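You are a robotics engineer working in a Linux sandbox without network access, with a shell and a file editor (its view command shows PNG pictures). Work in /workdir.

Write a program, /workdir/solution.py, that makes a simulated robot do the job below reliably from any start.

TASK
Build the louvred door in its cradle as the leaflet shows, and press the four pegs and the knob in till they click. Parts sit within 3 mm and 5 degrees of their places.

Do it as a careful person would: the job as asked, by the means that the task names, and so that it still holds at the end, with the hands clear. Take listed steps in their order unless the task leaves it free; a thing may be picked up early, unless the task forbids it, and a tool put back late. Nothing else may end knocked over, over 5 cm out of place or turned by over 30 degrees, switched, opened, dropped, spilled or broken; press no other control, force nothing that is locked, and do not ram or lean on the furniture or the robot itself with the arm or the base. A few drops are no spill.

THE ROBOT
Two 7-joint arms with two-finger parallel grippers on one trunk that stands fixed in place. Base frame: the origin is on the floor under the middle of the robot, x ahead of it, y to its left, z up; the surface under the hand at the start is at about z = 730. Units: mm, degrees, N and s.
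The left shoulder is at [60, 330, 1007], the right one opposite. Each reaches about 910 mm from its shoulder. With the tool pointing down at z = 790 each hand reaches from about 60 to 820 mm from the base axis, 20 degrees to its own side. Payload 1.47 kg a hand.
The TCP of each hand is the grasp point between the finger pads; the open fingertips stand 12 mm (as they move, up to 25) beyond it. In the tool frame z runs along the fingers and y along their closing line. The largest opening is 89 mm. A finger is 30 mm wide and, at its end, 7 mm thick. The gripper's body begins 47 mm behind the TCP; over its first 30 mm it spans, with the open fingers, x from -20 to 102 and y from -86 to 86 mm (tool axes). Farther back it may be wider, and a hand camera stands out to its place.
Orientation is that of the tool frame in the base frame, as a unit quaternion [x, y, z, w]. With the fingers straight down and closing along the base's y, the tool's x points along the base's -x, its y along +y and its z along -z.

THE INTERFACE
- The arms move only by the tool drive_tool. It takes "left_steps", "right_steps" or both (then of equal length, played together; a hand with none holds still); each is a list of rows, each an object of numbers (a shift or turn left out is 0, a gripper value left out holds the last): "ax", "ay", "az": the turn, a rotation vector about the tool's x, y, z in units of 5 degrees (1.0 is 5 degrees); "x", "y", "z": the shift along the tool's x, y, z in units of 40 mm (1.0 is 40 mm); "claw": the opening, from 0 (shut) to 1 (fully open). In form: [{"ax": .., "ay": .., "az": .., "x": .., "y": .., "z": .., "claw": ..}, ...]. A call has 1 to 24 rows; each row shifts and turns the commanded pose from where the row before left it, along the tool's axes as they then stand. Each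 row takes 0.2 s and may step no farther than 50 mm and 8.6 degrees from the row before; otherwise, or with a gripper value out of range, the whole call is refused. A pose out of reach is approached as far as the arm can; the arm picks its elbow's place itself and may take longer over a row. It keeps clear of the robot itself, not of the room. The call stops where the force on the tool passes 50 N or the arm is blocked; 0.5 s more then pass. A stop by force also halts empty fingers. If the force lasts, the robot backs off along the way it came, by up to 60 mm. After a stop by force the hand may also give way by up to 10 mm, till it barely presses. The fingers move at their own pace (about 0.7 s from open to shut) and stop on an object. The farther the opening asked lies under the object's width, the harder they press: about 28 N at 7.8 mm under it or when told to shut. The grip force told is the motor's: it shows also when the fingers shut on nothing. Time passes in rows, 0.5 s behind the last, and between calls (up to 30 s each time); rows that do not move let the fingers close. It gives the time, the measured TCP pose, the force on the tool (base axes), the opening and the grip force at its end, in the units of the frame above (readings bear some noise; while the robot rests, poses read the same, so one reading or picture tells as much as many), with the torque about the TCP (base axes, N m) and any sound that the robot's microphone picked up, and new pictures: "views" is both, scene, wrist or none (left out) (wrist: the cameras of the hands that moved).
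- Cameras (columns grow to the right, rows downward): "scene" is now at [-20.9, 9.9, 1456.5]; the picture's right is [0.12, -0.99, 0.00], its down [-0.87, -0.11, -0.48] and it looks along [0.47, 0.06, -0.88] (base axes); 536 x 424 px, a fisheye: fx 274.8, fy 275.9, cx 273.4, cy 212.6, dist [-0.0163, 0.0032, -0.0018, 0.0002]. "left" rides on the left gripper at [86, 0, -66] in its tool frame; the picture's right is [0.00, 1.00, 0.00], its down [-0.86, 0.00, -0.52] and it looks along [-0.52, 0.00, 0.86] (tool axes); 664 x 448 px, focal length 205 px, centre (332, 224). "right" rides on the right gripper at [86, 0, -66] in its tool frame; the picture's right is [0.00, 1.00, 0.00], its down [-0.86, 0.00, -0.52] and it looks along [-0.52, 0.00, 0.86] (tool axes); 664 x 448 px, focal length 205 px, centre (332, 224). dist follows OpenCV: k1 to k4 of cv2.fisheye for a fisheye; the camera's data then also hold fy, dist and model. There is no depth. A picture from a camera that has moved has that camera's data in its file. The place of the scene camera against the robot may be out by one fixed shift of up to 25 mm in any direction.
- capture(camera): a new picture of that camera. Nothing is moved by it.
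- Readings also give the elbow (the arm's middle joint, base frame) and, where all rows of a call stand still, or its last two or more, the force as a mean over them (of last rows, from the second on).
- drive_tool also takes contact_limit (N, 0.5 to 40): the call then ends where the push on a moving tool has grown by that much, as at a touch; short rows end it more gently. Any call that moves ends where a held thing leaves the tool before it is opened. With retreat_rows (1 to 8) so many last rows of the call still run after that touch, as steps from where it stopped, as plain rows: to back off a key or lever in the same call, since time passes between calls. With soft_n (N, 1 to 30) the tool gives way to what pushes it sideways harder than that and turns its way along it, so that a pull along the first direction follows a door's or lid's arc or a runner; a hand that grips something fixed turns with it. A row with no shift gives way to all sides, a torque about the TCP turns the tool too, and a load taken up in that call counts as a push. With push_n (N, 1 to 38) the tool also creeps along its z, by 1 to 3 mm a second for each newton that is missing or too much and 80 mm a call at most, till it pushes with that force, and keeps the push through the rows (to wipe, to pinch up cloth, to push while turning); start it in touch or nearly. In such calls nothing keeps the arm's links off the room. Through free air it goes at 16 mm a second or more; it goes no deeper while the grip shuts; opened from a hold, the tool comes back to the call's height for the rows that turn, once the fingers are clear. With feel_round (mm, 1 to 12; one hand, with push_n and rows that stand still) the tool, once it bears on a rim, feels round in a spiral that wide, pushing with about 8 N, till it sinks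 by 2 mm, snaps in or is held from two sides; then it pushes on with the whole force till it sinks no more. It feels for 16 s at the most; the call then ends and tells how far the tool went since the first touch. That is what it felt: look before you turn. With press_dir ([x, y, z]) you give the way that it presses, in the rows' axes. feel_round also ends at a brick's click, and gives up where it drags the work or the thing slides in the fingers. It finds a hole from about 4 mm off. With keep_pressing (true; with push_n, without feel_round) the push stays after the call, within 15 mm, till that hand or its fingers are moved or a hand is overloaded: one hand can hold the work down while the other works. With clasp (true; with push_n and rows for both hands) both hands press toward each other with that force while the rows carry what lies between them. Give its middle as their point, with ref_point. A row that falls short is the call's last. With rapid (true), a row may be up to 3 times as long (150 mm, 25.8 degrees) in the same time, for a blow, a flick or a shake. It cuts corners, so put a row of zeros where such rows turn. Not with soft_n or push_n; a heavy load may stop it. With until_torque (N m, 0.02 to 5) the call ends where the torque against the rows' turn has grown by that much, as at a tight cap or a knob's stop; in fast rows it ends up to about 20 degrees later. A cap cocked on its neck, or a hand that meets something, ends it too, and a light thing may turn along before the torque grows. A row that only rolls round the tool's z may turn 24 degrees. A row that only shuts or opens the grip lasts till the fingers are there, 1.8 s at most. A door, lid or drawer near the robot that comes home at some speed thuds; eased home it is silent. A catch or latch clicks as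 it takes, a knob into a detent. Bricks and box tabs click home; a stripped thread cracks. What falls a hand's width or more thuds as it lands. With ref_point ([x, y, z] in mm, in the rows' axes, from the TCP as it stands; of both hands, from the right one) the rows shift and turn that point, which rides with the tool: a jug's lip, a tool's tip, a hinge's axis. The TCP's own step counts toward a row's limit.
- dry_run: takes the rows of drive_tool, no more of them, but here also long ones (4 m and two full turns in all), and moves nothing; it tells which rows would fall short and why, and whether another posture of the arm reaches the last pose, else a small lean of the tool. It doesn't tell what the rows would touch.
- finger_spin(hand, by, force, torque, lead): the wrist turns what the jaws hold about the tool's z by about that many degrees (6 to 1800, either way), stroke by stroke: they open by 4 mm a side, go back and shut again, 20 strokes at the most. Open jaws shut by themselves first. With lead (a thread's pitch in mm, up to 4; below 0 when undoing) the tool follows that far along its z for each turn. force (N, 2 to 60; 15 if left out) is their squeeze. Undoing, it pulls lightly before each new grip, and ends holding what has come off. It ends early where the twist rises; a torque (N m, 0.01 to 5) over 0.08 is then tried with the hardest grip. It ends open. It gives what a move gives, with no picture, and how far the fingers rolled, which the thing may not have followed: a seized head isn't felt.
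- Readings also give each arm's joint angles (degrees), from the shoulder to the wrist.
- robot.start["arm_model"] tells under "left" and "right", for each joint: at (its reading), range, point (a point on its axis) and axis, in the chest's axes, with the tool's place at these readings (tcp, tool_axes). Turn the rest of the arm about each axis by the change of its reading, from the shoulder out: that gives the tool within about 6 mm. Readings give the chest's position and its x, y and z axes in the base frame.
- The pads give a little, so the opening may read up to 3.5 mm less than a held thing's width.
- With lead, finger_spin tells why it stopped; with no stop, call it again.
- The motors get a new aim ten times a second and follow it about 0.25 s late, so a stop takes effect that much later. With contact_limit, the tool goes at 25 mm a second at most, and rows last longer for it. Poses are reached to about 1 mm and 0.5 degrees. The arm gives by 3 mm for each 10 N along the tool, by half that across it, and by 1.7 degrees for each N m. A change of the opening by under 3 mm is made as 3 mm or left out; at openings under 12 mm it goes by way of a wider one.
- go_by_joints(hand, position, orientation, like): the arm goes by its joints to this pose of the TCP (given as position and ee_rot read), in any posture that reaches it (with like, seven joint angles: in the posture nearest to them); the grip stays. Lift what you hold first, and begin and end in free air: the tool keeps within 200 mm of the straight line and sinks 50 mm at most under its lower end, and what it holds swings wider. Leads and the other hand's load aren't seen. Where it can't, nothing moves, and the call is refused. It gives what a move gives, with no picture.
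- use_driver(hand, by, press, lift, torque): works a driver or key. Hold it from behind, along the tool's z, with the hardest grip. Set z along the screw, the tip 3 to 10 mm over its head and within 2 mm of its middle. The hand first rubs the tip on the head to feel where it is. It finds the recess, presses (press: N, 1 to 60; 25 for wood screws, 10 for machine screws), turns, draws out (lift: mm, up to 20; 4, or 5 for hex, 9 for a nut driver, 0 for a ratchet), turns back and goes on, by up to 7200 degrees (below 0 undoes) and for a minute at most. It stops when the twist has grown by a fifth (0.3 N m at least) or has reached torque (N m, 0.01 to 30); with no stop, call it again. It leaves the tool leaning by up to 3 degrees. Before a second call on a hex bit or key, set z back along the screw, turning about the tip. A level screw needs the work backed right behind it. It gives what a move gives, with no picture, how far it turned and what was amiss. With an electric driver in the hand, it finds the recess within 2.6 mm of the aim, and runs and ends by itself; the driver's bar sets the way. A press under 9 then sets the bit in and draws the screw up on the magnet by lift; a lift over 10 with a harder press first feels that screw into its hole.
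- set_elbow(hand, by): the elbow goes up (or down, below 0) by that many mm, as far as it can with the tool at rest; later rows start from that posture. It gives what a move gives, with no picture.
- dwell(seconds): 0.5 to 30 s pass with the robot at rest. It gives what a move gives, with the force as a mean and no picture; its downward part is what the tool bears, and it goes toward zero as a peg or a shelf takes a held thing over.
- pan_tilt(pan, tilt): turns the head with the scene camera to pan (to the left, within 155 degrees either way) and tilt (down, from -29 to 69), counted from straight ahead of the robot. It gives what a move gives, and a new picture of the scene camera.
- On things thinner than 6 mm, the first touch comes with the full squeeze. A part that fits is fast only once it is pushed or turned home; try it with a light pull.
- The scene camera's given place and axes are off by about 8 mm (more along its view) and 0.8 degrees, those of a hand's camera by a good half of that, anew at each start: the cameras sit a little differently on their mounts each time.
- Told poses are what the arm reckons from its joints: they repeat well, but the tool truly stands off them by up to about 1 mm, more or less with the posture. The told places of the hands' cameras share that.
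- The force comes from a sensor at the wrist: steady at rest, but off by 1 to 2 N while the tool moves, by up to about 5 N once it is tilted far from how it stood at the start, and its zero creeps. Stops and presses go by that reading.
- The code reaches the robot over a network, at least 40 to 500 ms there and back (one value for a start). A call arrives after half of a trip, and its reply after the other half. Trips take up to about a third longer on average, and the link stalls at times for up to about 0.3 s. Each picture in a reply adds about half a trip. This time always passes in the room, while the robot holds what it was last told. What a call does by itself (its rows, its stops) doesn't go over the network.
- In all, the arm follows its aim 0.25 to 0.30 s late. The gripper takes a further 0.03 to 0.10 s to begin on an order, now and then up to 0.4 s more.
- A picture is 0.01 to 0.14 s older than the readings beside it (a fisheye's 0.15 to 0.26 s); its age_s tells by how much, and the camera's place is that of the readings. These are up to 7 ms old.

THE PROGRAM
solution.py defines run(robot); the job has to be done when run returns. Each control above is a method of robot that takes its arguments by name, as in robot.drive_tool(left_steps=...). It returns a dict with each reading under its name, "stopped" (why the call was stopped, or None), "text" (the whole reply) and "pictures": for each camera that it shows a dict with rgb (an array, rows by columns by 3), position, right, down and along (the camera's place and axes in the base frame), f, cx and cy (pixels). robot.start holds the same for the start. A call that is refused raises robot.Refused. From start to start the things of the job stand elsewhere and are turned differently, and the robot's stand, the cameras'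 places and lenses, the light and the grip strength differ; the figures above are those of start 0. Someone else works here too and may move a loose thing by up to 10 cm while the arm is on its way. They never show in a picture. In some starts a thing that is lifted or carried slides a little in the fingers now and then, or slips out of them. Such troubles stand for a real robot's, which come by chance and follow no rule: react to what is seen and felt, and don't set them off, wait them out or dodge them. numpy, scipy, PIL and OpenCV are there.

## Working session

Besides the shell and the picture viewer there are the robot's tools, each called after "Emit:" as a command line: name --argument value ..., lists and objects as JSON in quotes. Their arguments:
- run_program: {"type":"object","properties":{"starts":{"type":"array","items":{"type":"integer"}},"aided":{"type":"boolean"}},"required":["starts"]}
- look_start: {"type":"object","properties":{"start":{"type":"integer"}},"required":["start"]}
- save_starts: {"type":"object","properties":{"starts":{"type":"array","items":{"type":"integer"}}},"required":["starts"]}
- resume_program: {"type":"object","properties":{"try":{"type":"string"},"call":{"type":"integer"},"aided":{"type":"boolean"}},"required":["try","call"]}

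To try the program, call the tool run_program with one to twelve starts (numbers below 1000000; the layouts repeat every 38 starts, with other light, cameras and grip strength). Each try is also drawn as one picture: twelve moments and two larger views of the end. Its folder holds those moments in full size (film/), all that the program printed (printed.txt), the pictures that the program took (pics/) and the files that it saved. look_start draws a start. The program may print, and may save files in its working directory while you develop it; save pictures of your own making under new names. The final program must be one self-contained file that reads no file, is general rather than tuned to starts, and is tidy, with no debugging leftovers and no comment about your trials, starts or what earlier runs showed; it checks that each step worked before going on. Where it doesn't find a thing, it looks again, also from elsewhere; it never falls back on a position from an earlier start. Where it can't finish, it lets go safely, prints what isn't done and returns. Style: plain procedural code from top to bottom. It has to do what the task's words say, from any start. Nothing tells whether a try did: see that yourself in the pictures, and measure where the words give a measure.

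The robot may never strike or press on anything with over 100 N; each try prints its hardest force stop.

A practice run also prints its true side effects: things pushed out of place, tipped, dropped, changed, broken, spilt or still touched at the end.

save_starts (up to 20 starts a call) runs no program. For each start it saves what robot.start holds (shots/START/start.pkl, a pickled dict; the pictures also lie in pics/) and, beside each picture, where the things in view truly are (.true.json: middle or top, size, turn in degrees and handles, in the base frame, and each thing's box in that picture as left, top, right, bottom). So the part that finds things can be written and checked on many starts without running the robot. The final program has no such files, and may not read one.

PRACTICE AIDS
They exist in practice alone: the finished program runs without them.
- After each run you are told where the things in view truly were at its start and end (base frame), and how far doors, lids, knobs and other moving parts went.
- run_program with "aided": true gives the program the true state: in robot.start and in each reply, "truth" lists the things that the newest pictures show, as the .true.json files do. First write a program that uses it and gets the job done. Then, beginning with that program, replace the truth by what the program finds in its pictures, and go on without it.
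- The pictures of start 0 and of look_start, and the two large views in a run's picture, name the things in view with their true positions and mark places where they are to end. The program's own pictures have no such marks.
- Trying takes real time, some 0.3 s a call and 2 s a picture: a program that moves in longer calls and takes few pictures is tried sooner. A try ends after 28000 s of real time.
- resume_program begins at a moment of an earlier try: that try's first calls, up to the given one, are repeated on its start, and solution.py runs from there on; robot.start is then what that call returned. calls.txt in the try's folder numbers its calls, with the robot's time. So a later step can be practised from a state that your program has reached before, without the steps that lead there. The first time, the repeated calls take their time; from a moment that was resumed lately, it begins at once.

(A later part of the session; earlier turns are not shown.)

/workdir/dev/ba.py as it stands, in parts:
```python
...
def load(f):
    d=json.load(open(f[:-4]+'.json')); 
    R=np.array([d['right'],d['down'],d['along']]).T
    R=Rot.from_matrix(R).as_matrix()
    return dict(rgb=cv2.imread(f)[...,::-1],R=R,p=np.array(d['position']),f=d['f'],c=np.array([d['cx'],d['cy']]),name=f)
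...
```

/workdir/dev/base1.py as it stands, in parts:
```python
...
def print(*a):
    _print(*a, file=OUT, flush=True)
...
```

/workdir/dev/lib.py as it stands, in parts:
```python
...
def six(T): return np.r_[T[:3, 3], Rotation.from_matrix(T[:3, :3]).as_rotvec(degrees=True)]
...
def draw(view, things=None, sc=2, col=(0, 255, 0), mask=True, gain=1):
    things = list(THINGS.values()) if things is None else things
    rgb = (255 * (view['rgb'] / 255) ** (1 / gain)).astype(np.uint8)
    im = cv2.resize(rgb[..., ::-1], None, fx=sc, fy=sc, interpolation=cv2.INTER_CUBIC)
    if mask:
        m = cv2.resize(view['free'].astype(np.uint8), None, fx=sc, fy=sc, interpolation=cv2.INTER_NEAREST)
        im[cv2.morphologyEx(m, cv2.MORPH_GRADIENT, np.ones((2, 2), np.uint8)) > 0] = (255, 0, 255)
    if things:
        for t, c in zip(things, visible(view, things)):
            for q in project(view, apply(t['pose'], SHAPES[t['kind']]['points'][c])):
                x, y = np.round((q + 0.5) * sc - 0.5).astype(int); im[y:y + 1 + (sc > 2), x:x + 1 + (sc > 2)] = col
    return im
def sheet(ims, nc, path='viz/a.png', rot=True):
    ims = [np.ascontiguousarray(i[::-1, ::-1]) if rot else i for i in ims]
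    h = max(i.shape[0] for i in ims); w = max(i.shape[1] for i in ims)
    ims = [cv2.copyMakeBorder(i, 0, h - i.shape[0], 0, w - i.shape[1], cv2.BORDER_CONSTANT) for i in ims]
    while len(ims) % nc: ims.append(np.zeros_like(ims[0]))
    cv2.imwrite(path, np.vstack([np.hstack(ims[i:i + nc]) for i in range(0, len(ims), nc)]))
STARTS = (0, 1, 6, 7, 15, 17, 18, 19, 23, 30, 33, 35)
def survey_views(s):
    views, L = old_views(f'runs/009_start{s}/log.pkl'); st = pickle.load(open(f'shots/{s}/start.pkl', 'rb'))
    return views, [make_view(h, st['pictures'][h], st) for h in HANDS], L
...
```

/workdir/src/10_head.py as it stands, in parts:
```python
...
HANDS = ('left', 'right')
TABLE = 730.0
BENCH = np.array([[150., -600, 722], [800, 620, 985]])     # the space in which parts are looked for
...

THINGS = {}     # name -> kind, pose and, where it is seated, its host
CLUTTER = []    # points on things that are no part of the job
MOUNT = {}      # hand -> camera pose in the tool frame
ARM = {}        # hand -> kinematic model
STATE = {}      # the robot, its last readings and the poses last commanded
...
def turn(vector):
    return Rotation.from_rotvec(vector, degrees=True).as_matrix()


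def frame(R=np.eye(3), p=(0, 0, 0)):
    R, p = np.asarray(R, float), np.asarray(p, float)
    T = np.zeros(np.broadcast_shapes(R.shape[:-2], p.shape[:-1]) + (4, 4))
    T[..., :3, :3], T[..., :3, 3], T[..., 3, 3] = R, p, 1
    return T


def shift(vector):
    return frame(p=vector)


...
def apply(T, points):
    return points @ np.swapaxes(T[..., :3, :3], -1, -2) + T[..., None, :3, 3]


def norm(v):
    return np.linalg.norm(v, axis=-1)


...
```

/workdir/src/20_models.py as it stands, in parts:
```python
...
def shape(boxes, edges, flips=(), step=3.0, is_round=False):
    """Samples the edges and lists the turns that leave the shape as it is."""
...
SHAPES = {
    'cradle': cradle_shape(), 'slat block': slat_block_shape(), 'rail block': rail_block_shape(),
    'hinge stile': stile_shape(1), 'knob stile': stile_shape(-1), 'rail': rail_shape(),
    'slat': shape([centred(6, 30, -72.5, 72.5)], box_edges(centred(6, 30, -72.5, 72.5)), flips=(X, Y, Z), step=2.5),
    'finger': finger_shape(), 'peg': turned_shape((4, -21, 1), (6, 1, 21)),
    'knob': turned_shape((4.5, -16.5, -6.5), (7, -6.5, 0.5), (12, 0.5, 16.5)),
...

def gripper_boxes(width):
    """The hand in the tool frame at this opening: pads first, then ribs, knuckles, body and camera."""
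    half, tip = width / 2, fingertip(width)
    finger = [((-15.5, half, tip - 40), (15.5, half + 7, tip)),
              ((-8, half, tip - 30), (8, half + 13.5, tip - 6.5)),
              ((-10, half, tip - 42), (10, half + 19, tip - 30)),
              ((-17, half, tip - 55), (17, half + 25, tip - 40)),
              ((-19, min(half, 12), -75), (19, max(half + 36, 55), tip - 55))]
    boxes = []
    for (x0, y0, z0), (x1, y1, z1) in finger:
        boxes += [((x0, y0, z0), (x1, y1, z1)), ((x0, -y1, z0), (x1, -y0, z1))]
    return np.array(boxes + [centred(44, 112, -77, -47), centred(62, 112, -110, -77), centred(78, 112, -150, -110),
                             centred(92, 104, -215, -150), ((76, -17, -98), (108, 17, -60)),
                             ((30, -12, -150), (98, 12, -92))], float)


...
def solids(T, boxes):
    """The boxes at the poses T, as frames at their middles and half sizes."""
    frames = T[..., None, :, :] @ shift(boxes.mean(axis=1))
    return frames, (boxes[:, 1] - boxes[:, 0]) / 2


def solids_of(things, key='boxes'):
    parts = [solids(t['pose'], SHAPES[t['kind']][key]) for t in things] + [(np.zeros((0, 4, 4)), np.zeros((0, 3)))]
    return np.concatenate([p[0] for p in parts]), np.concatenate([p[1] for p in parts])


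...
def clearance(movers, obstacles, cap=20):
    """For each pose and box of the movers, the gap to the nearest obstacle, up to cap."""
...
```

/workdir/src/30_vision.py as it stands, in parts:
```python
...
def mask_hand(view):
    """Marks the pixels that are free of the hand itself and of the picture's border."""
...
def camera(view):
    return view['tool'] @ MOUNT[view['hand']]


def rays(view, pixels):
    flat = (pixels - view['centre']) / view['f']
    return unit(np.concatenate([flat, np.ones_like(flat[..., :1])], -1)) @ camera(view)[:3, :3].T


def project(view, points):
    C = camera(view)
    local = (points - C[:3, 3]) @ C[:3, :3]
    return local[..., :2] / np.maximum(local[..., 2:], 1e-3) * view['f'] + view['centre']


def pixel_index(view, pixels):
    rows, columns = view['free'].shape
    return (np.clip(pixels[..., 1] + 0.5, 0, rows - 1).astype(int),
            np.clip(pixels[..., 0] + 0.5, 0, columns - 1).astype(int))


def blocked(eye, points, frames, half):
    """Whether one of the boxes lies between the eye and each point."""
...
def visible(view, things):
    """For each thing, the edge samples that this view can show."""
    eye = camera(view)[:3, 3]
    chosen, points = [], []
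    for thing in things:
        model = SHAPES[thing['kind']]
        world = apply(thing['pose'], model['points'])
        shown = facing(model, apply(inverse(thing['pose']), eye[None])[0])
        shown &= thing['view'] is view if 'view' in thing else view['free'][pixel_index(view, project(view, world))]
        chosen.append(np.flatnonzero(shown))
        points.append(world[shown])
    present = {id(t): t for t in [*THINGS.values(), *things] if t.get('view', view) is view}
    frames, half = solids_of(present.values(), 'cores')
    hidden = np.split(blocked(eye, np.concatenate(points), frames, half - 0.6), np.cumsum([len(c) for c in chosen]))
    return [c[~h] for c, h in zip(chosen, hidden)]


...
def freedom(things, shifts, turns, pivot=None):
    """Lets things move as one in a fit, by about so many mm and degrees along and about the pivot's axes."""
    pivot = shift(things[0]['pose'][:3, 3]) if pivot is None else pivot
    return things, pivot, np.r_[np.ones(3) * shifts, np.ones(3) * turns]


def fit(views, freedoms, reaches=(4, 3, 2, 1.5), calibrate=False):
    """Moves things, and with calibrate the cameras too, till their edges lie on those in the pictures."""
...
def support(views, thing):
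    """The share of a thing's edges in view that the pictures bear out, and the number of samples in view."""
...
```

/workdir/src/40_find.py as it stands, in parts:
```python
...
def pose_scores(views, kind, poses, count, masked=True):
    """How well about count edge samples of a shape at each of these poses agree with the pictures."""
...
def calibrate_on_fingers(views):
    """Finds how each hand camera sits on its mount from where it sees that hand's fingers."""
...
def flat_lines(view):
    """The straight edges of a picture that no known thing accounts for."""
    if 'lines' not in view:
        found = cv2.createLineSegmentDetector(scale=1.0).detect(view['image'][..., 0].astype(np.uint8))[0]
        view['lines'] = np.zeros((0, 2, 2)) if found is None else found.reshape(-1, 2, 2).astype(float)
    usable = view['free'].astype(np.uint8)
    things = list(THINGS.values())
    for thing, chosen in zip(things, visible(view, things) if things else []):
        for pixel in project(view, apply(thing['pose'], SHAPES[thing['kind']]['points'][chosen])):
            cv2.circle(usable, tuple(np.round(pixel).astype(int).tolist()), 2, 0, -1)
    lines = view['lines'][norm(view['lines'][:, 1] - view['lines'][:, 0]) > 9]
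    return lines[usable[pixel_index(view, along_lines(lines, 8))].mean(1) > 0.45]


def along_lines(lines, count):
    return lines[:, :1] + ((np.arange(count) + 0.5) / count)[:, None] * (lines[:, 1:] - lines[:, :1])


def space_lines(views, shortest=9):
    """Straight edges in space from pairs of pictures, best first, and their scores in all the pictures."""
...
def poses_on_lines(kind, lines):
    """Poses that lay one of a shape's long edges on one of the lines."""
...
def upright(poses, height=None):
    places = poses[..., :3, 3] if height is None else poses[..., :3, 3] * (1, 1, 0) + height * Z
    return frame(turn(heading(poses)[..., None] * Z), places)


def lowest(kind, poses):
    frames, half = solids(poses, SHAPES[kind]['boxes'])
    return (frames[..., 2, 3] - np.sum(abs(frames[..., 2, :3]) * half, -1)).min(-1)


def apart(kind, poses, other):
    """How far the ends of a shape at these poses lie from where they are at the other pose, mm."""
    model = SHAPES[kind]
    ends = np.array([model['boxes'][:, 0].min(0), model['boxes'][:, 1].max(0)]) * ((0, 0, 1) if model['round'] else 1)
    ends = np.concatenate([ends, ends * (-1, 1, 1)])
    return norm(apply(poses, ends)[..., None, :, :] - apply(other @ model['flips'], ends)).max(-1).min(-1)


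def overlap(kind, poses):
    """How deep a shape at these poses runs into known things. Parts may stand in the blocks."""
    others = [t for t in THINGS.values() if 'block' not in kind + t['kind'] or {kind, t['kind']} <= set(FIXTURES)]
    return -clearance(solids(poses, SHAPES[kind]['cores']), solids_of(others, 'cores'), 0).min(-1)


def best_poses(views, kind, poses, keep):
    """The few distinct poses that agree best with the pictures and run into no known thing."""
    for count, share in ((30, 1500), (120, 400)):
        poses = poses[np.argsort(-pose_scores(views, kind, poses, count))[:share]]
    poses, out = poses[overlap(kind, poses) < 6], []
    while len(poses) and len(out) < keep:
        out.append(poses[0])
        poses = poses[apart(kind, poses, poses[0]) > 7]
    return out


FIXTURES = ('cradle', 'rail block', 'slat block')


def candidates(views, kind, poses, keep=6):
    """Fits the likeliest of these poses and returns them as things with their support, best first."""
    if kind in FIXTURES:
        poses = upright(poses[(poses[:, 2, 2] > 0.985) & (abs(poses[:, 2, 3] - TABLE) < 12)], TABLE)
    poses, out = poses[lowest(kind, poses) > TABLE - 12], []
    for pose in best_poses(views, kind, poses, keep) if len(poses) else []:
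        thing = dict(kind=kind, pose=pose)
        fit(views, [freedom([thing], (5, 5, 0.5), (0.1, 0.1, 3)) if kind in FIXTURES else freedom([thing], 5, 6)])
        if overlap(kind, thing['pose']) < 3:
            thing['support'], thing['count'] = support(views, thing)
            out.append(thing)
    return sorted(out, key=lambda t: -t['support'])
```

View /workdir/viz/a.png

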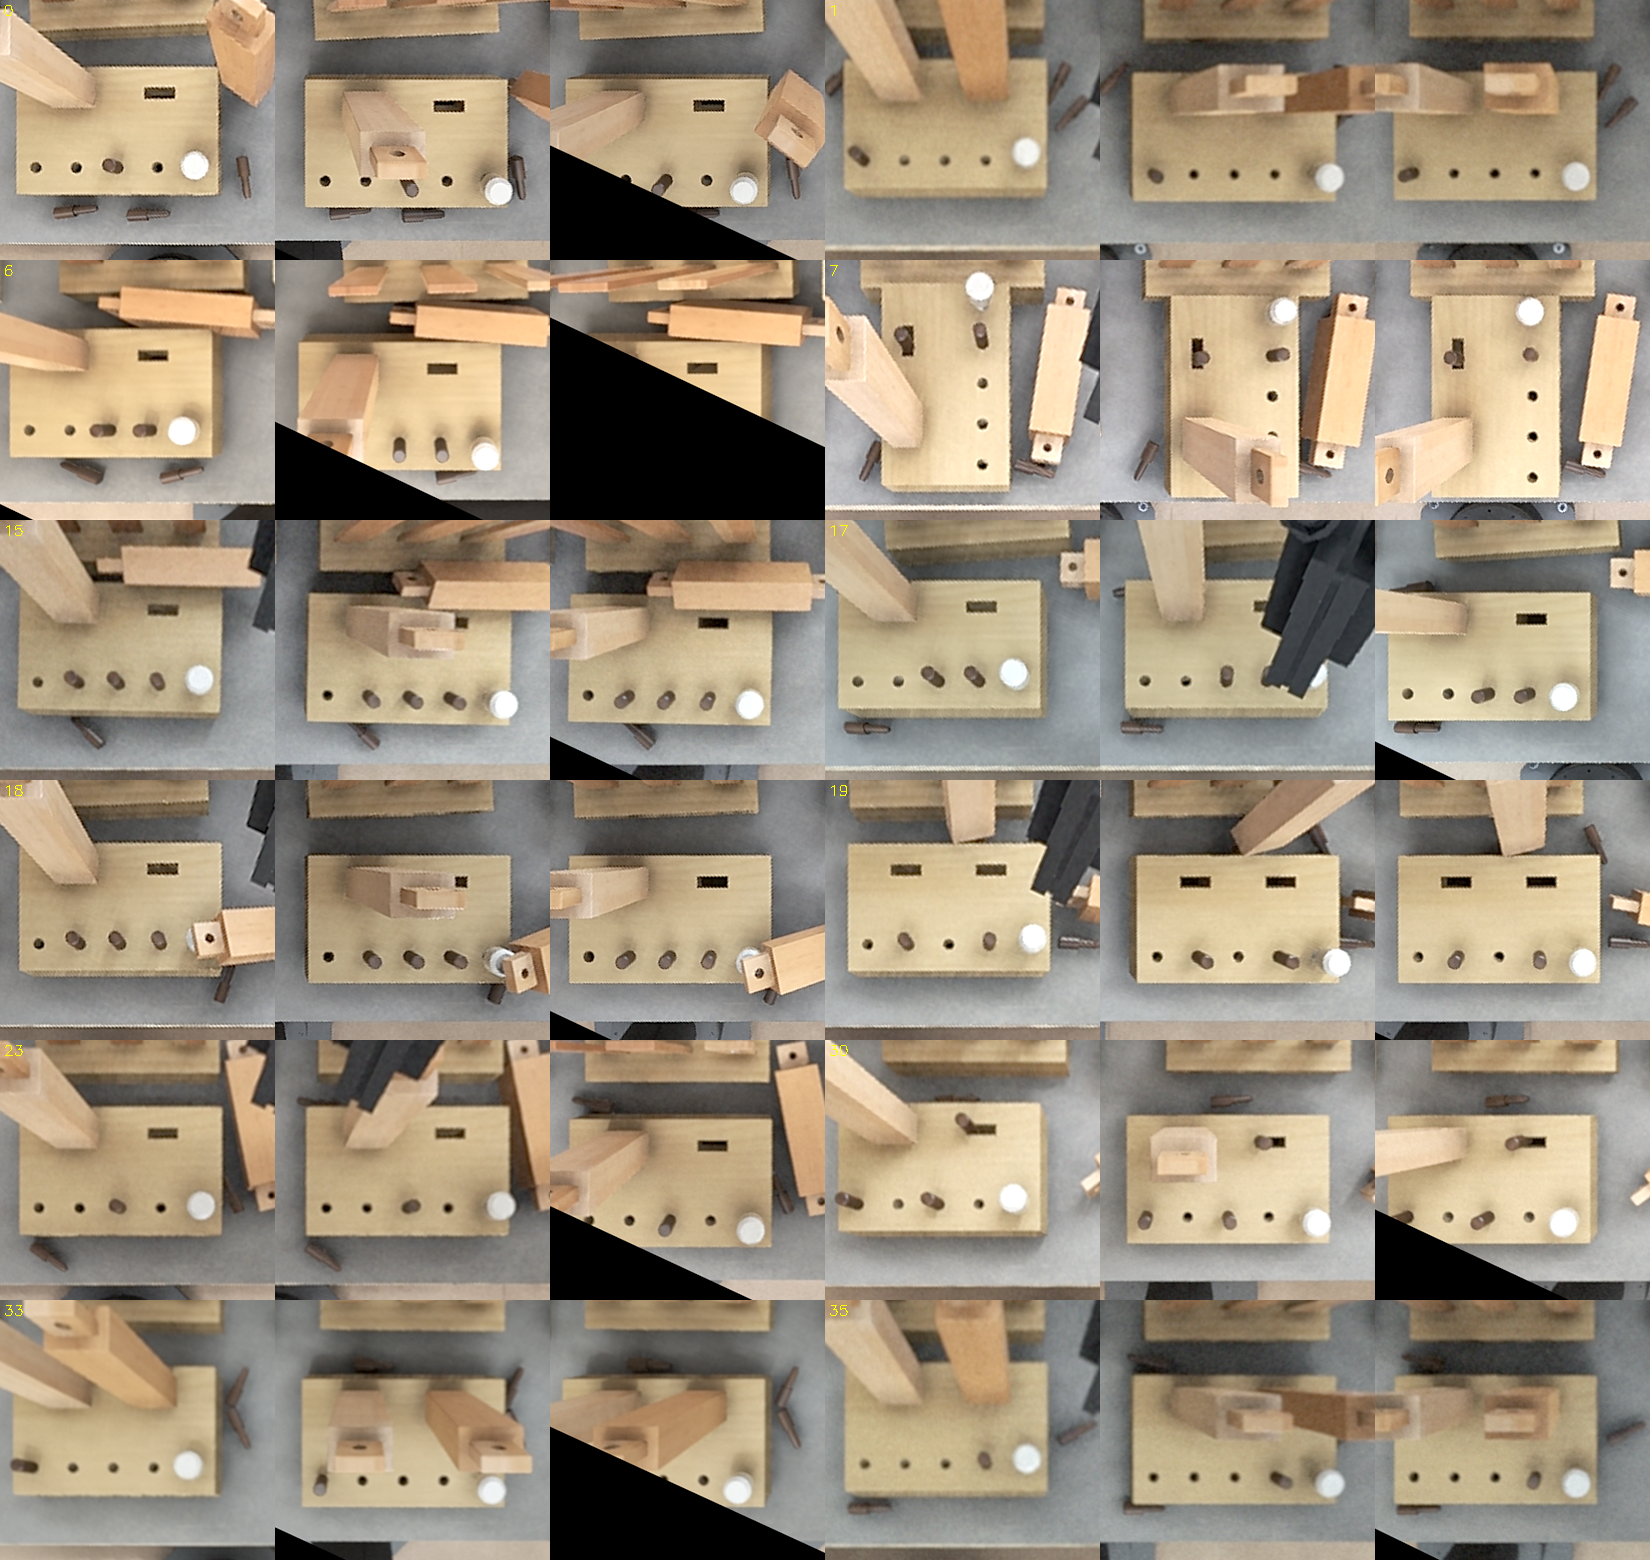

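```bash
cd /workdir; cat > dev/t7.py <<'E'
exec(open('dev/lib.py').read())
keep=pickle.load(open('dev/keep.pkl','rb')); D={}
for s in STARTS:
    THINGS.clear(); views,op,L=survey_views(s); MOUNT.update(keep[s][0]); THINGS.update(keep[s][1]); [mask_hand(v) for v in views]
    F,H=solids_of(THINGS.values(),'cores')
    def col(v,P,shr=1):
        at=pixel_index(v,project(v,P)); ok=v['free'][at]&~blocked(camera(v)[:3,3],P,F,H-shr)
        c=np.log(v['image'][at][ok]+4); return np.c_[c[:,0]-c[:,1],c[:,1]-c[:,2],c.mean(1)]
    G=np.array([[x,y,731.] for x in range(300,650,10) for y in range(-400,400,10)])
    W={h:np.median(np.vstack([col(v,G) for v in views if v['hand']==h]),0) for h in HANDS}
    pv=[np.median(col(v,G),0)[2] for v in views]
    pegs=[]
    for t in L[0][1]['truth']:
        if 'peg' in t['name']:
            c=np.vstack([col(v,np.array([t['centre']],float)+[0,0,12 if t['tilt']<20 else 0])-W[v['hand']] for v in views[6:]])
            if len(c): pegs.append(np.median(c,0)); D.setdefault('peg',[]).append(c)
    print(s,W['left'],W['right'],round(np.std(pv[6:]),2),*pegs)
    for v in views:
        D.setdefault('table',[]).append(col(v,G)-W[v['hand']])
        for t in THINGS.values():
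            b=SHAPES[t['kind']]['boxes'][0]; P=np.random.rand(30,3)*0.7+0.15; k=np.random.randint(0,3,30); P[np.arange(30),k]=np.random.randint(0,2,30)
            D.setdefault(t['kind'],[]).append(col(v,apply(t['pose'],b[0]+P*(b[1]-b[0])),0.2)-W[v['hand']])
        D.setdefault('knob',[]).append(col(v,apply(THINGS['rail block']['pose'],np.array([[-35,-76,52.]])))-W[v['hand']])
for k,c in D.items(): print(k,*np.percentile(np.vstack(c),(10,50,90),axis=0).T)
E
python dev/t7.py
```

```text
0 [0.02 0.03 4.42] [0.02 0.03 4.36] 0.1 [ 0.14  0.04 -0.51] [ 0.18  0.11 -0.57]
1 [0.01 0.05 4.55] [0.02 0.05 4.53] 0.07 [ 0.24  0.17 -0.84] [ 0.19  0.12 -0.77]
6 [0.04 0.09 4.41] [0.11 0.14 4.61] 0.02 [ 0.17  0.11 -0.89] [ 0.2   0.13 -0.76]
7 [ 0.01 -0.01  4.82] [0.06 0.04 4.82] 0.04 [ 0.14  0.08 -0.74] [ 0.18  0.07 -0.6 ] [ 0.19  0.09 -0.63]
15 [0.02 0.   4.34] [-0.   -0.    4.47] 0.07 [ 0.14  0.04 -0.59]
17 [-0.01  0.02  4.7 ] [-0.05 -0.01  4.69] 0.05 [ 0.24  0.2  -1.25] [ 0.21  0.13 -0.73]
18 [0.06 0.04 4.4 ] [0.02 0.02 4.38] 0.09 [ 0.27  0.21 -0.82]
19 [0.03 0.05 4.55] [0.   0.01 4.57] 0.08 [ 0.21  0.06 -0.89] [ 0.13  0.05 -0.43]
23 [0.05 0.07 4.5 ] [0.05 0.05 4.44] 0.06 [ 0.22  0.23 -1.04] [ 0.16  0.1  -0.56]
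30 [0.02 0.01 4.71] [0.03 0.04 4.7 ] 0.05 [ 0.19  0.1  -0.74]
33 [-0.    0.01  4.66] [0.01 0.05 4.45] 0.07 [ 0.23  0.16 -1.23] [ 0.21  0.1  -0.73]
35 [0.05 0.08 4.46] [-0.02  0.03  4.5 ] 0.06 [ 0.13  0.08 -1.1 ] [ 0.22  0.09 -0.78] [ 0.17 -0.02 -0.59]
peg [0.12 0.18 0.24] [0.02 0.1  0.22] [-1.16 -0.74 -0.42]
table [-0.04  0.    0.19] [-0.04  0.    0.25] [-0.69  0.    0.36]
hinge stile [0.15 0.21 0.3 ] [0.18 0.26 0.35] [-0.21  0.16  0.47]
knob stile [0.12 0.18 0.34] [0.14 0.24 0.35] [-0.32  0.27  0.59]
rail [0.14 0.23 0.35] [0.2  0.28 0.41] [-0.15  0.19  0.51]
slat [0.18 0.32 0.46] [0.14 0.34 0.45] [-0.54 -0.07  0.43]
cradle [0.04 0.08 0.12] [0.09 0.13 0.18] [-0.46 -0.11  0.22]
rail block [0.1  0.16 0.24] [0.2  0.3  0.38] [-0.72 -0.18  0.47]
slat block [0.13 0.2  0.25] [0.21 0.31 0.38] [-0.9  -0.42  0.05]
knob [-0.05 -0.03 -0.01] [-0.05 -0.02 -0.  ] [0.63 0.8  0.96]
```

```bash
cd /workdir; python - <<'E'
import re
s=open('src/10_head.py').read()
s=s.replace("THINGS = {}     # name -> kind, pose and, where it is seated, its host","THINGS = []     # the known things: kind, pose and, once built in, seat")
s=s.replace("ARM = {} ","GREY = {}       # hand -> the bench's colour in that camera\nARM = {} ")
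open('src/10_head.py','w').write(s)
s=open('src/30_vision.py').read()
s=s.replace("[*THINGS.values(), *things]","[*THINGS, *things]")
open('src/30_vision.py','w').write(s)
s=open('src/20_models.py').read()
s=s.replace('''

def gripper_boxes''','''FIXTURES = ('cradle', 'rail block', 'slat block')
COUNTS = {'hinge stile': 1, 'knob stile': 1, 'rail': 2, 'slat': 9, 'peg': 4, 'knob': 1}

# Colours against the grey bench, as log red/green, log green/blue and log brightness, and their spread.
WOOD = (0.23, 0.27, 0.2), (0.11, 0.12, 0.6)
COLOURS = {'hinge stile': WOOD, 'knob stile': WOOD, 'rail': WOOD, 'slat': ((0.33, 0.34, 0), (0.13, 0.14, 0.6)),
           'peg': ((0.19, 0.1, -0.78), (0.075, 0.1, 0.42)), 'knob': ((-0.02, -0.02, 0.75), (0.07, 0.07, 0.3))}

# Where the parts are kept: block, and poses in the block's frame.
STORES = {
    'slat': ('slat block', [shift((x, y, 78.5)) for x in (-70, 0, 70) for y in (-60, 0, 60)]),
    'rail': ('rail block', [shift((35, y, 90)) for y in (-40, 40)]),
    'peg': ('rail block', [shift((-35, y, 29)) for y in (-38, 0, 38, 76)]),
    'knob': ('rail block', [shift((-35, -76, 36.5))]),
}


def all_of(kind):
    return [t for t in THINGS if t['kind'] == kind]


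def the(kind):
    return all_of(kind)[0]


def without(*things):
    return [t for t in THINGS if not any(t is other for other in things)]


def gripper_boxes''')
open('src/20_models.py','w').write(s)
s=open('src/40_find.py').read()
s=s.replace("""    things = list(THINGS.values())
    for thing, chosen in zip(things, visible(view, things) if things else []):""","""    for thing, chosen in zip(THINGS, visible(view, THINGS) if THINGS else []):""")
s=s[:s.index('def overlap')]
s+='''def overlap(kind, poses):
    """How deep a shape at these poses runs into known things. Parts may stand in the blocks."""
    others = [t for t in THINGS if 'block' not in kind + t['kind'] or {kind, t['kind']} <= set(FIXTURES)]
    return -clearance(solids(poses, SHAPES[kind]['cores']), solids_of(others, 'cores'), 0).min(-1)


def tints(pixels):
    logs = np.log(pixels + 4)
    return np.stack([logs[..., 0] - logs[..., 1], logs[..., 1] - logs[..., 2], logs.mean(-1)], -1)


def measure_grey(views):
    bench = np.array(list(itertools.product(range(300, 650, 10), range(-400, 400, 10), [TABLE + 1])))
    frames, half = solids_of(THINGS)
    for hand in HANDS:
        samples = []
        for view in [v for v in views if v['hand'] == hand]:
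            at = pixel_index(view, project(view, bench))
            samples.append(view['image'][at][view['free'][at] & ~blocked(camera(view)[:3, 3], bench, frames, half)])
        GREY[hand] = np.median(tints(np.concatenate(samples)), axis=0)


def colour_map(view, kind):
    """How much each pixel has a part's colour, from 0 to 1."""
    if kind not in view:
        colour, spread = COLOURS[kind]
        view[kind] = np.exp(-0.5 * norm((tints(view['image']) - GREY[view['hand']] - colour) / spread) ** 2).astype(np.float32)
    return view[kind] * view['free']


def colour_sum(views, kind, points):
    return sum(colour_map(view, kind)[pixel_index(view, project(view, points))] for view in views)


def spine(kind, count=9):
    """Points along a shape's long axis."""
    boxes = SHAPES[kind]['boxes']
    low, high = boxes[:, 0].min(0), boxes[:, 1].max(0)
    return along_lines(np.array([[low, high]]) * (high - low == max(high - low)), count)[0]


def colour_share(views, thing):
    """The share of a part's unhidden length that has the right colour."""
    points, (frames, half) = apply(thing['pose'], spine(thing['kind'], 15)), solids_of(without(thing), 'cores')
    values = [[0]]
    for view in views:
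        at = pixel_index(view, project(view, points))
        shown = view['free'][at] & ~blocked(camera(view)[:3, 3], points, frames, half)
        values.append(np.minimum(1, 2.5 * colour_map(view, thing['kind'])[at][shown]))
    return np.concatenate(values).mean()


def poses_on_colour(views, kind):
    """Poses of a small round part around the points that have its colour in several pictures."""
    heights, spots = np.arange(TABLE + 4, BENCH[1, 2], 2), [np.zeros((0, 3))]
    for view in views:
        blurred = cv2.GaussianBlur(colour_map(view, kind), (0, 0), 2)
        sight = rays(view, np.argwhere((blurred == cv2.dilate(blurred, np.ones((7, 7)))) & (blurred > 0.25))[:, ::-1])
        eye = camera(view)[:3, 3]
        sight = sight[sight[:, 2] < -0.2]
        points = eye + ((heights - eye[2]) / sight[:, 2:])[..., None] * sight[:, None]
        scores = colour_sum(views, kind, points) * np.all((points > BENCH[0]) & (points < BENCH[1]), -1)
        spots.append(points[np.arange(len(points)), (scores - heights / 200).argmax(1)][scores.max(1) > 0.8])
    spots = np.concatenate(spots)
    near = clearance(solids(shift(spots), np.zeros((1, 2, 3))), solids_of(THINGS), 40)[:, 0]
    spots = spots[np.minimum(near, spots[:, 2] - TABLE) < 32]
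    spots, seeds = spots[np.argsort(-colour_sum(views, kind, spots))], []
    while len(spots) and len(seeds) < 60:
        seeds.append(spots[0])
        spots = spots[norm(spots - spots[0]) > 6]
    leans = [turn(yaw * Z) @ turn(tilt * X) for tilt, step in ((0, 360), (25, 45), (50, 30), (72, 20), (90, 10), (108, 20), (180, 360))
             for yaw in range(0, 360, step)]
    return (shift(np.reshape(seeds, (-1, 1, 1, 3))) @ frame(leans)[:, None] @ shift(np.arange(-15, 16, 5)[:, None] * Z)).reshape(-1, 4, 4)


def best_poses(views, kind, poses, keep):
    """The few distinct poses that agree best with the pictures and run into no known thing."""
    if kind in COLOURS:
        colour = colour_sum(views, kind, apply(poses, spine(kind, 5))).mean(1)
        order = np.argsort(-colour)[:12000]
        poses, bonus = poses[order], 0.4 * colour[order]
    else:
        bonus = np.zeros(len(poses))
    for count, share in ((30, 2500), (120, 1000)):
        order = np.argsort(-pose_scores(views, kind, poses, count) - bonus)[:share]
        poses, bonus = poses[order], bonus[order]
    poses, out = poses[overlap(kind, poses) < 6], []
    while len(poses) and len(out) < keep:
        out.append(poses[0])
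        poses = poses[apart(kind, poses, poses[0]) > 8]
    return out


def merit(views, thing):
    """From 0 to 1, how well the pictures bear out a thing's edges and colour."""
    edges = support(views, thing)[0]
    return edges * colour_share(views, thing) ** 0.5 if thing['kind'] in COLOURS else edges


def rests(thing):
    """Whether a part lies on the bench or touches a known thing."""
    gap = clearance(solids_of([thing]), solids_of(without(thing))).min()
    return min(gap, lowest(thing['kind'], thing['pose']) - TABLE) < 3


def search(views, kind, count, least=0.5):
    """Adds up to count things of this kind, as far as the pictures show them."""
    model, tried = SHAPES[kind], []
    poses = poses_on_colour(views, kind) if model['round'] else poses_on_lines(kind, space_lines(views, 12)[0])
    if kind in FIXTURES:
        poses = upright(poses[(poses[:, 2, 2] > 0.985) & (abs(poses[:, 2, 3] - TABLE) < 12)], TABLE)
    poses = poses[lowest(kind, poses) > TABLE - 10]
    for pose in best_poses(views, kind, poses, 40 if model['round'] else 4 + 4 * count) if len(poses) else []:
        thing = dict(kind=kind, pose=pose)
        loose = freedom([thing], (5, 5, 0.1), (0.02, 0.02, 3)) if kind in FIXTURES else freedom([thing], 4, 8)
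        fit(views, [loose], (2, 2, 1.5) if model['round'] else (4, 3, 2, 1.5))
        tried.append((merit(views, thing) * (1 if rests(thing) else 0.75), thing))
    for value, thing in sorted(tried, key=lambda pair: -pair[0]):
        if count and value > least and overlap(kind, thing['pose']) < 2:
            thing['merit'] = value
            THINGS.append(thing)
            count -= 1


def take_stock(views, kinds):
    """Adds the parts of these kinds that stand in their places in the blocks."""
    guesses = [dict(kind=kind, pose=the(STORES[kind][0])['pose'] @ pose) for kind in kinds for pose in STORES[kind][1]]
    guesses = [t for t in guesses if overlap(t['kind'], t['pose']) < 2]
    THINGS.extend(guesses)
    fit(views, [freedom([t], (1, 1, 0.3), 1) for t in guesses], (3, 2, 1.5))
    for t in guesses: t['merit'] = merit(views, t)
    THINGS[:] = without(*[t for t in guesses if merit(views, t) < 0.55])
    return guesses
'''
open('src/40_find.py','w').write(s)
s=open('dev/lib.py').read()
s=s.replace("list(THINGS.values()) if","THINGS if")
s+='''
def compare(T):
    out = []; used = set()
    for t in T:
        k = {'louvre slat': 'slat', 'tenoned rail': 'rail', 'walnut peg': 'peg'}.get(t['name'], t['name'])
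        c = [(norm(x['pose'][:3, 3] - t['centre']), i) for i, x in enumerate(THINGS) if x['kind'] == k]
        d, i = min(c) if c else (999, -1)
        if d < 8: used.add(i)
        if d > 1.6: out.append(f"{k}{t['centre']}t{t['tilt']} d={d:.1f}")
    return out, [(x['kind'], x['pose'][:3, 3].round().tolist(), round(float(x['pose'][2, 2]), 1), round(float(x.get('merit', 0)), 2)) for i, x in enumerate(THINGS) if i not in used and x['kind'] in COLOURS and x['kind'] != 'knob']
'''
open('dev/lib.py','w').write(s)
E
cat > dev/t8.py <<'E'
exec(open('dev/lib.py').read())
for s in (map(int,sys.argv[1:]) if sys.argv[1:] else STARTS):
    THINGS.clear(); views,op,L=survey_views(s); t0=time.time(); T=[]
    calibrate_on_fingers(op+[views[0],views[4],views[6],views[9]]); [mask_hand(v) for v in views]
    for k in FIXTURES: search(views,k,1,0.4)
    fit(views+op,[freedom([t],(5,5,0.7),(0.05,0.05,2)) for t in THINGS]+[freedom(sum(map(fingers_in,views+op),[]),1e-3,1e-3)],calibrate=True)
    measure_grey(views); T.append(time.time()-t0)
    g=take_stock(views,STORES); T.append(time.time()-t0)
    for k,n in COUNTS.items():
        if len(all_of(k))<n: search(views,k,n-len(all_of(k)),0.3); T.append(time.time()-t0)
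    print(s,np.round(T),'stock',[int(100*x['merit']) for x in g],'rest',[(x['kind'][:4],int(100*x['merit'])) for x in THINGS if not any(x is y for y in g)]); print('   ',*compare(L[0][1]['truth']))
    pickle.dump((dict(MOUNT),dict(GREY),THINGS),open(f'dev/w{s}.pkl','wb'))
E
python dev/t8.py 0 1 6 7 15 17 > /tmp/a.txt & python dev/t8.py 18 19 23 30 33 35 > /tmp/b.txt; wait; cat /tmp/a.txt /tmp/b.txt
```

```text
0 [ 8.  9. 13. 20. 26. 29.] stock [81, 83, 79, 85, 79, 80, 72, 81, 76, 8, 78, 6, 52, 7, 3, 73] rest [('crad', 80), ('rail', 74), ('slat', 64), ('hing', 66), ('knob', 63), ('rail', 54), ('peg', 61)]
    ['rail[401.0, -232.0, 814.0]t0 d=162.3', 'peg[276.0, -133.0, 736.0]t90 d=72.1', 'peg[320.0, -110.0, 759.0]t0 d=67.7'] [('rail', [749.0, 23.0, 751.0], -0.0, 0.54)]
1 [ 9. 11. 14. 18. 22.] stock [71, 76, 63, 72, 76, 83, 74, 82, 80, 56, 75, 4, 3, 4, 67, 58] rest [('crad', 62), ('rail', 65), ('slat', 46), ('hing', 57), ('knob', 58), ('peg', 63), ('peg', 33)]
    ['peg[476.0, -281.0, 736.0]t90 d=207.1'] [('peg', [457.0, 189.0, 742.0], 0.4, 0.34)]
6 [ 9. 11. 15. 19. 23. 27. 31.] stock [84, 83, 77, 80, 81, 76, 82, 81, 73, 6, 78, 59, 60, 6, 3, 49] rest [('crad', 62), ('rail', 47), ('slat', 51), ('hing', 66), ('knob', 38), ('rail', 77), ('peg', 55), ('peg', 45)]
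    ['hinge stile[322.0, 312.0, 763.0]t90 d=68.4', 'knob stile[254.0, 310.0, 763.0]t90 d=416.6', 'peg[228.0, 35.0, 736.0]t90 d=65.3', 'peg[226.0, -66.0, 736.0]t90 d=1.8'] [('peg', [269.0, -48.0, 759.0], 1.0, 0.6), ('hinge stile', [254.0, 310.0, 763.0], -1.0, 0.67), ('knob stile', [660.0, 217.0, 757.0], -0.6, 0.39), ('peg', [365.0, 54.0, 734.0], -0.2, 0.46)]
7 [10. 11. 15. 19. 23. 27.] stock [76, 83, 82, 88, 79, 79, 83, 85, 81, 8, 71, 65, 7, 5, 4, 56] rest [('crad', 58), ('rail', 61), ('slat', 57), ('hing', 52), ('knob', 42), ('rail', 81), ('peg', 38)]
    ['slat[720.0, -105.0, 808.0]t0 d=1.6', 'slat[720.0, -225.0, 808.0]t0 d=1.6', 'peg[388.0, -79.0, 736.0]t90 d=157.6', 'peg[381.0, -244.0, 736.0]t90 d=124.6', 'peg[490.0, -125.0, 759.0]t3 d=69.4'] [('peg', [493.0, -194.0, 759.0], 1.0, 0.66), ('peg', [440.0, 185.0, 737.0], -0.3, 0.38)]
15 [10. 12. 15. 22. 26. 29.] stock [80, 79, 75, 87, 80, 79, 74, 80, 76, 12, 81, 61, 65, 65, 4, 68] rest [('crad', 80), ('rail', 70), ('slat', 58), ('hing', 61), ('knob', 63), ('rail', 80), ('peg', 56)]
    ['slat[592.0, -100.0, 808.0]t0 d=1.7', 'peg[332.0, -116.0, 736.0]t90 d=47.5'] [('peg', [372.0, -192.0, 759.0], 1.0, 0.62), ('peg', [440.0, 138.0, 737.0], -0.1, 0.56)]
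17 [ 8.  9. 12. 16. 19. 23.] stock [85, 78, 82, 89, 80, 80, 62, 84, 74, 10, 81, 65, 66, 8, 5, 67] rest [('crad', 79), ('rail', 75), ('slat', 67), ('hing', 66), ('knob', 66), ('rail', 85), ('peg', 60), ('peg', 34)]
    ['slat[720.0, -22.0, 808.0]t0 d=1.9', 'peg[521.0, 32.0, 736.0]t90 d=136.5'] [('peg', [420.0, -98.0, 759.0], 1.0, 0.66), ('peg', [385.0, 22.0, 749.0], 0.1, 0.34)]
18 [ 8.  9. 14. 20. 27. 30. 33.] stock [74, 81, 78, 77, 82, 89, 83, 85, 83, 8, 83, 57, 61, 65, 3, 33] rest [('crad', 67), ('rail', 54), ('slat', 47), ('hing', 61), ('knob', 61), ('rail', 79), ('peg', 46)]
    ['peg[338.0, -260.0, 736.0]t90 d=73.3'] [('peg', [370.0, -198.0, 759.0], 1.0, 0.58), ('peg', [403.0, 110.0, 736.0], -0.0, 0.46)]
19 [ 8. 10. 14. 17. 20. 22. 26.] stock [73, 86, 78, 83, 84, 88, 85, 45, 34, 8, 8, 58, 3, 58, 2, 61] rest [('crad', 81), ('rail', 82), ('slat', 56), ('hing', 61), ('knob', 65), ('rail', 80), ('rail', 46), ('slat', 74), ('slat', 50), ('peg', 54), ('peg', 47)]
    ['rail[407.0, -399.0, 750.0]t90 d=205.3', 'slat[538.0, -201.0, 809.0]t3 d=15.0', 'slat[534.0, -262.0, 808.0]t0 d=62.7', 'peg[476.0, -306.0, 736.0]t90 d=122.7', 'peg[377.0, -339.0, 736.0]t90 d=93.9'] [('peg', [370.0, -248.0, 759.0], 1.0, 0.58), ('rail', [773.0, -91.0, 755.0], -0.0, 0.46), ('slat', [539.0, -202.0, 824.0], 1.0, 0.74), ('slat', [757.0, -99.0, 778.0], 0.0, 0.51), ('peg', [448.0, 179.0, 744.0], 0.3, 0.55), ('peg', [447.0, 210.0, 739.0], 0.3, 0.47)]
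23 [10. 12. 16. 19. 22. 26.] stock [70, 79, 75, 77, 75, 78, 73, 78, 79, 5, 73, 3, 66, 3, 2, 77] rest [('crad', 76), ('rail', 73), ('slat', 64), ('hing', 60), ('knob', 61), ('rail', 80), ('peg', 53), ('peg', 48), ('peg', 35)]
    ['peg[273.0, -83.0, 736.0]t90 d=1.8'] [('peg', [400.0, 192.0, 756.0], -0.1, 0.35)]
30 [ 7.  9. 13. 18. 21. 24. 28.] stock [79, 86, 80, 80, 74, 76, 46, 65, 47, 9, 78, 4, 63, 4, 68, 66] rest [('crad', 65), ('rail', 55), ('slat', 49), ('hing', 70), ('knob', 61), ('rail', 74), ('slat', 56), ('peg', 57), ('peg', 34)]
    ['hinge stile[434.0, 331.0, 763.0]t90 d=68.2', 'knob stile[367.0, 344.0, 763.0]t90 d=68.2', 'slat[608.0, -30.0, 808.0]t0 d=1.6', 'slat[608.0, -150.0, 808.0]t0 d=1.6', 'slat[678.0, -31.0, 808.0]t0 d=60.0', 'slat[678.0, -151.0, 808.0]t0 d=60.0', 'peg[480.0, -66.0, 736.0]t90 d=1.7'] [('hinge stile', [367.0, 344.0, 763.0], -1.0, 0.71), ('knob stile', [434.0, 331.0, 764.0], 1.0, 0.62), ('slat', [778.0, 39.0, 759.0], -0.0, 0.56), ('peg', [455.0, 328.0, 751.0], -0.2, 0.34)]
33 [ 9. 11. 18. 22. 25.] stock [77, 77, 62, 78, 78, 77, 80, 74, 73, 61, 74, 4, 4, 3, 60, 70] rest [('crad', 63), ('rail', 47), ('slat', 53), ('hing', 60), ('knob', 57), ('peg', 52), ('peg', 46), ('peg', 36)]
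    ['slat[561.0, -130.0, 808.0]t0 d=1.8', 'slat[631.0, -131.0, 808.0]t0 d=1.6', 'peg[405.0, -172.0, 736.0]t90 d=139.0'] [('peg', [386.0, 203.0, 743.0], 0.4, 0.46), ('peg', [388.0, 205.0, 751.0], -0.2, 0.36)]
35 [ 8. 10. 15. 19. 21. 25.] stock [71, 74, 67, 72, 74, 83, 71, 75, 77, 47, 78, 64, 3, 3, 2, 60] rest [('crad', 75), ('rail', 71), ('slat', 63), ('hing', 60), ('knob', 59), ('rail', 58), ('peg', 55), ('peg', 52), ('peg', 38)]
    ['rail[440.0, -200.0, 820.0]t0 d=79.8', 'peg[480.0, -82.0, 736.0]t90 d=148.5', 'peg[408.0, -286.0, 736.0]t90 d=99.0'] [('peg', [370.0, -198.0, 759.0], 1.0, 0.64), ('rail', [766.0, -5.0, 752.0], -0.0, 0.59), ('peg', [426.0, 179.0, 737.0], 0.5, 0.52), ('peg', [426.0, 164.0, 730.0], 0.5, 0.39)]
```

```bash
cd /workdir; cat >> dev/lib.py <<'E'
def world(s):
    views, op, L = survey_views(s); m, g, T = pickle.load(open(f'dev/w{s}.pkl', 'rb')); MOUNT.update(m); GREY.update(g); THINGS[:] = T
    [mask_hand(v) for v in views]; return views, L
def crop(view, thing, half=70, sc=2, **kw):
    im = draw(view, [thing], sc=sc, **kw); c = (project(view, thing['pose'][:3, 3]) * sc).astype(int); h = half * sc
    im = cv2.copyMakeBorder(im, h, h, h, h, cv2.BORDER_CONSTANT); c = np.clip(c, 0, np.array(im.shape[1::-1]) - 2 * h)
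    return im[c[1]:c[1] + 2 * h, c[0]:c[0] + 2 * h]
E
cat > dev/t9.py <<'E'
exec(open('dev/lib.py').read())
ims=[]
for s,kind,p,yaw,tilt in ((0,'rail',(401,-232,814),-37,0),(19,'rail',(407,-399,750),None,90),(35,'rail',(440,-200,820),0,0),(30,'slat',(678,-31,808),0,0)):
    views,L=world(s)
    if yaw is None: yaw=[t['yaw'] for t in L[0][1]['truth'] if t['centre'][1]==-399][0]+90
    t=dict(kind=kind,pose=frame(turn(yaw*Z)@turn(tilt*X),p))
    if tilt: t['pose']=frame(turn(0*Z)@turn(90*X),p)
    fit(views,[freedom([t],3,4)]); print(s,six(t['pose']),support(views,t),colour_share(views,t),[round(support([v],t)[0],2) for v in views],pose_scores(views,kind,t['pose'][None],120))
    lines,sc=space_lines(views,12); P=poses_on_lines(kind,lines); d=apart(kind,P,t['pose']); print(len(lines),len(P),np.sort(d)[:5],pose_scores(views,kind,P[np.argsort(d)[:5]],120),np.sort(pose_scores(views,kind,P[::10],30))[-250::60])
    ims+=[crop(v,t) for v in views[6:]]
sheet(ims,6)
E
python dev/t9.py
```

```text
0 [ 400.22 -232.1   815.06   -0.16    0.18  -36.91] (np.float64(0.815092662613794), 1511) 0.6232605175709868 [0.0, np.float64(0.77), np.float64(0.54), 0.0, 0.0, np.float64(0.75), np.float64(0.77), np.float64(0.83), np.float64(0.83), np.float64(0.82), 0.0, np.float64(0.83)] [1.26]
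1295 28800 [5.66 7.18 7.91 8.34 8.44] [0.49 0.72 0.38 0.56 0.64] [0.29 0.33 0.38 0.46 0.67]
19 [ 404.99 -399.02  751.69   89.91   -1.2    -4.98] (np.float64(0.34675709658336934), 1450) 0.8469097022854186 [0.0, np.float64(0.38), 0.0, 0.0, 0.0, 0.0, np.float64(0.34), np.float64(0.34), np.float64(0.36), np.float64(0.33), 0.0, np.float64(0.33)] [0.44]
1017 28800 [10.82 11.34 11.39 11.45 11.61] [0.99 0.39 0.34 0.85 0.82] [0.28 0.33 0.38 0.44 0.67]
35 [ 439.7  -200.16  821.04   -0.18   -0.2    -0.37] (np.float64(0.6692398947285145), 1139) 0.47637938563334375 [0.0, np.float64(0.84), np.float64(0.72), 0.0, 0.0, np.float64(0.8), np.float64(0.52), np.float64(0.75), np.float64(0.6), np.float64(0.58), np.float64(0.12), np.float64(0.6)] [0.82]
1010 28800 [ 4.4   5.14  7.92 10.32 12.53] [0.49 0.48 0.37 0.24 0.13] [0.34 0.38 0.44 0.54 0.75]
30 [678.29 -30.53 809.18   0.23   0.1    0.26] (np.float64(0.7511840454626011), 1308) 0.36905665550794864 [np.float64(0.46), np.float64(0.68), np.float64(0.84), np.float64(0.86), np.float64(0.83), np.float64(0.58), np.float64(0.55), 0.0, np.float64(0.73), np.float64(0.64), np.float64(0.82), np.float64(0.76)] [2.26]
1068 28800 [2.5  3.24 3.29 3.3  3.48] [2.12 1.87 2.09 1.94 1.96] [0.58 0.66 0.76 0.93 1.54]
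```

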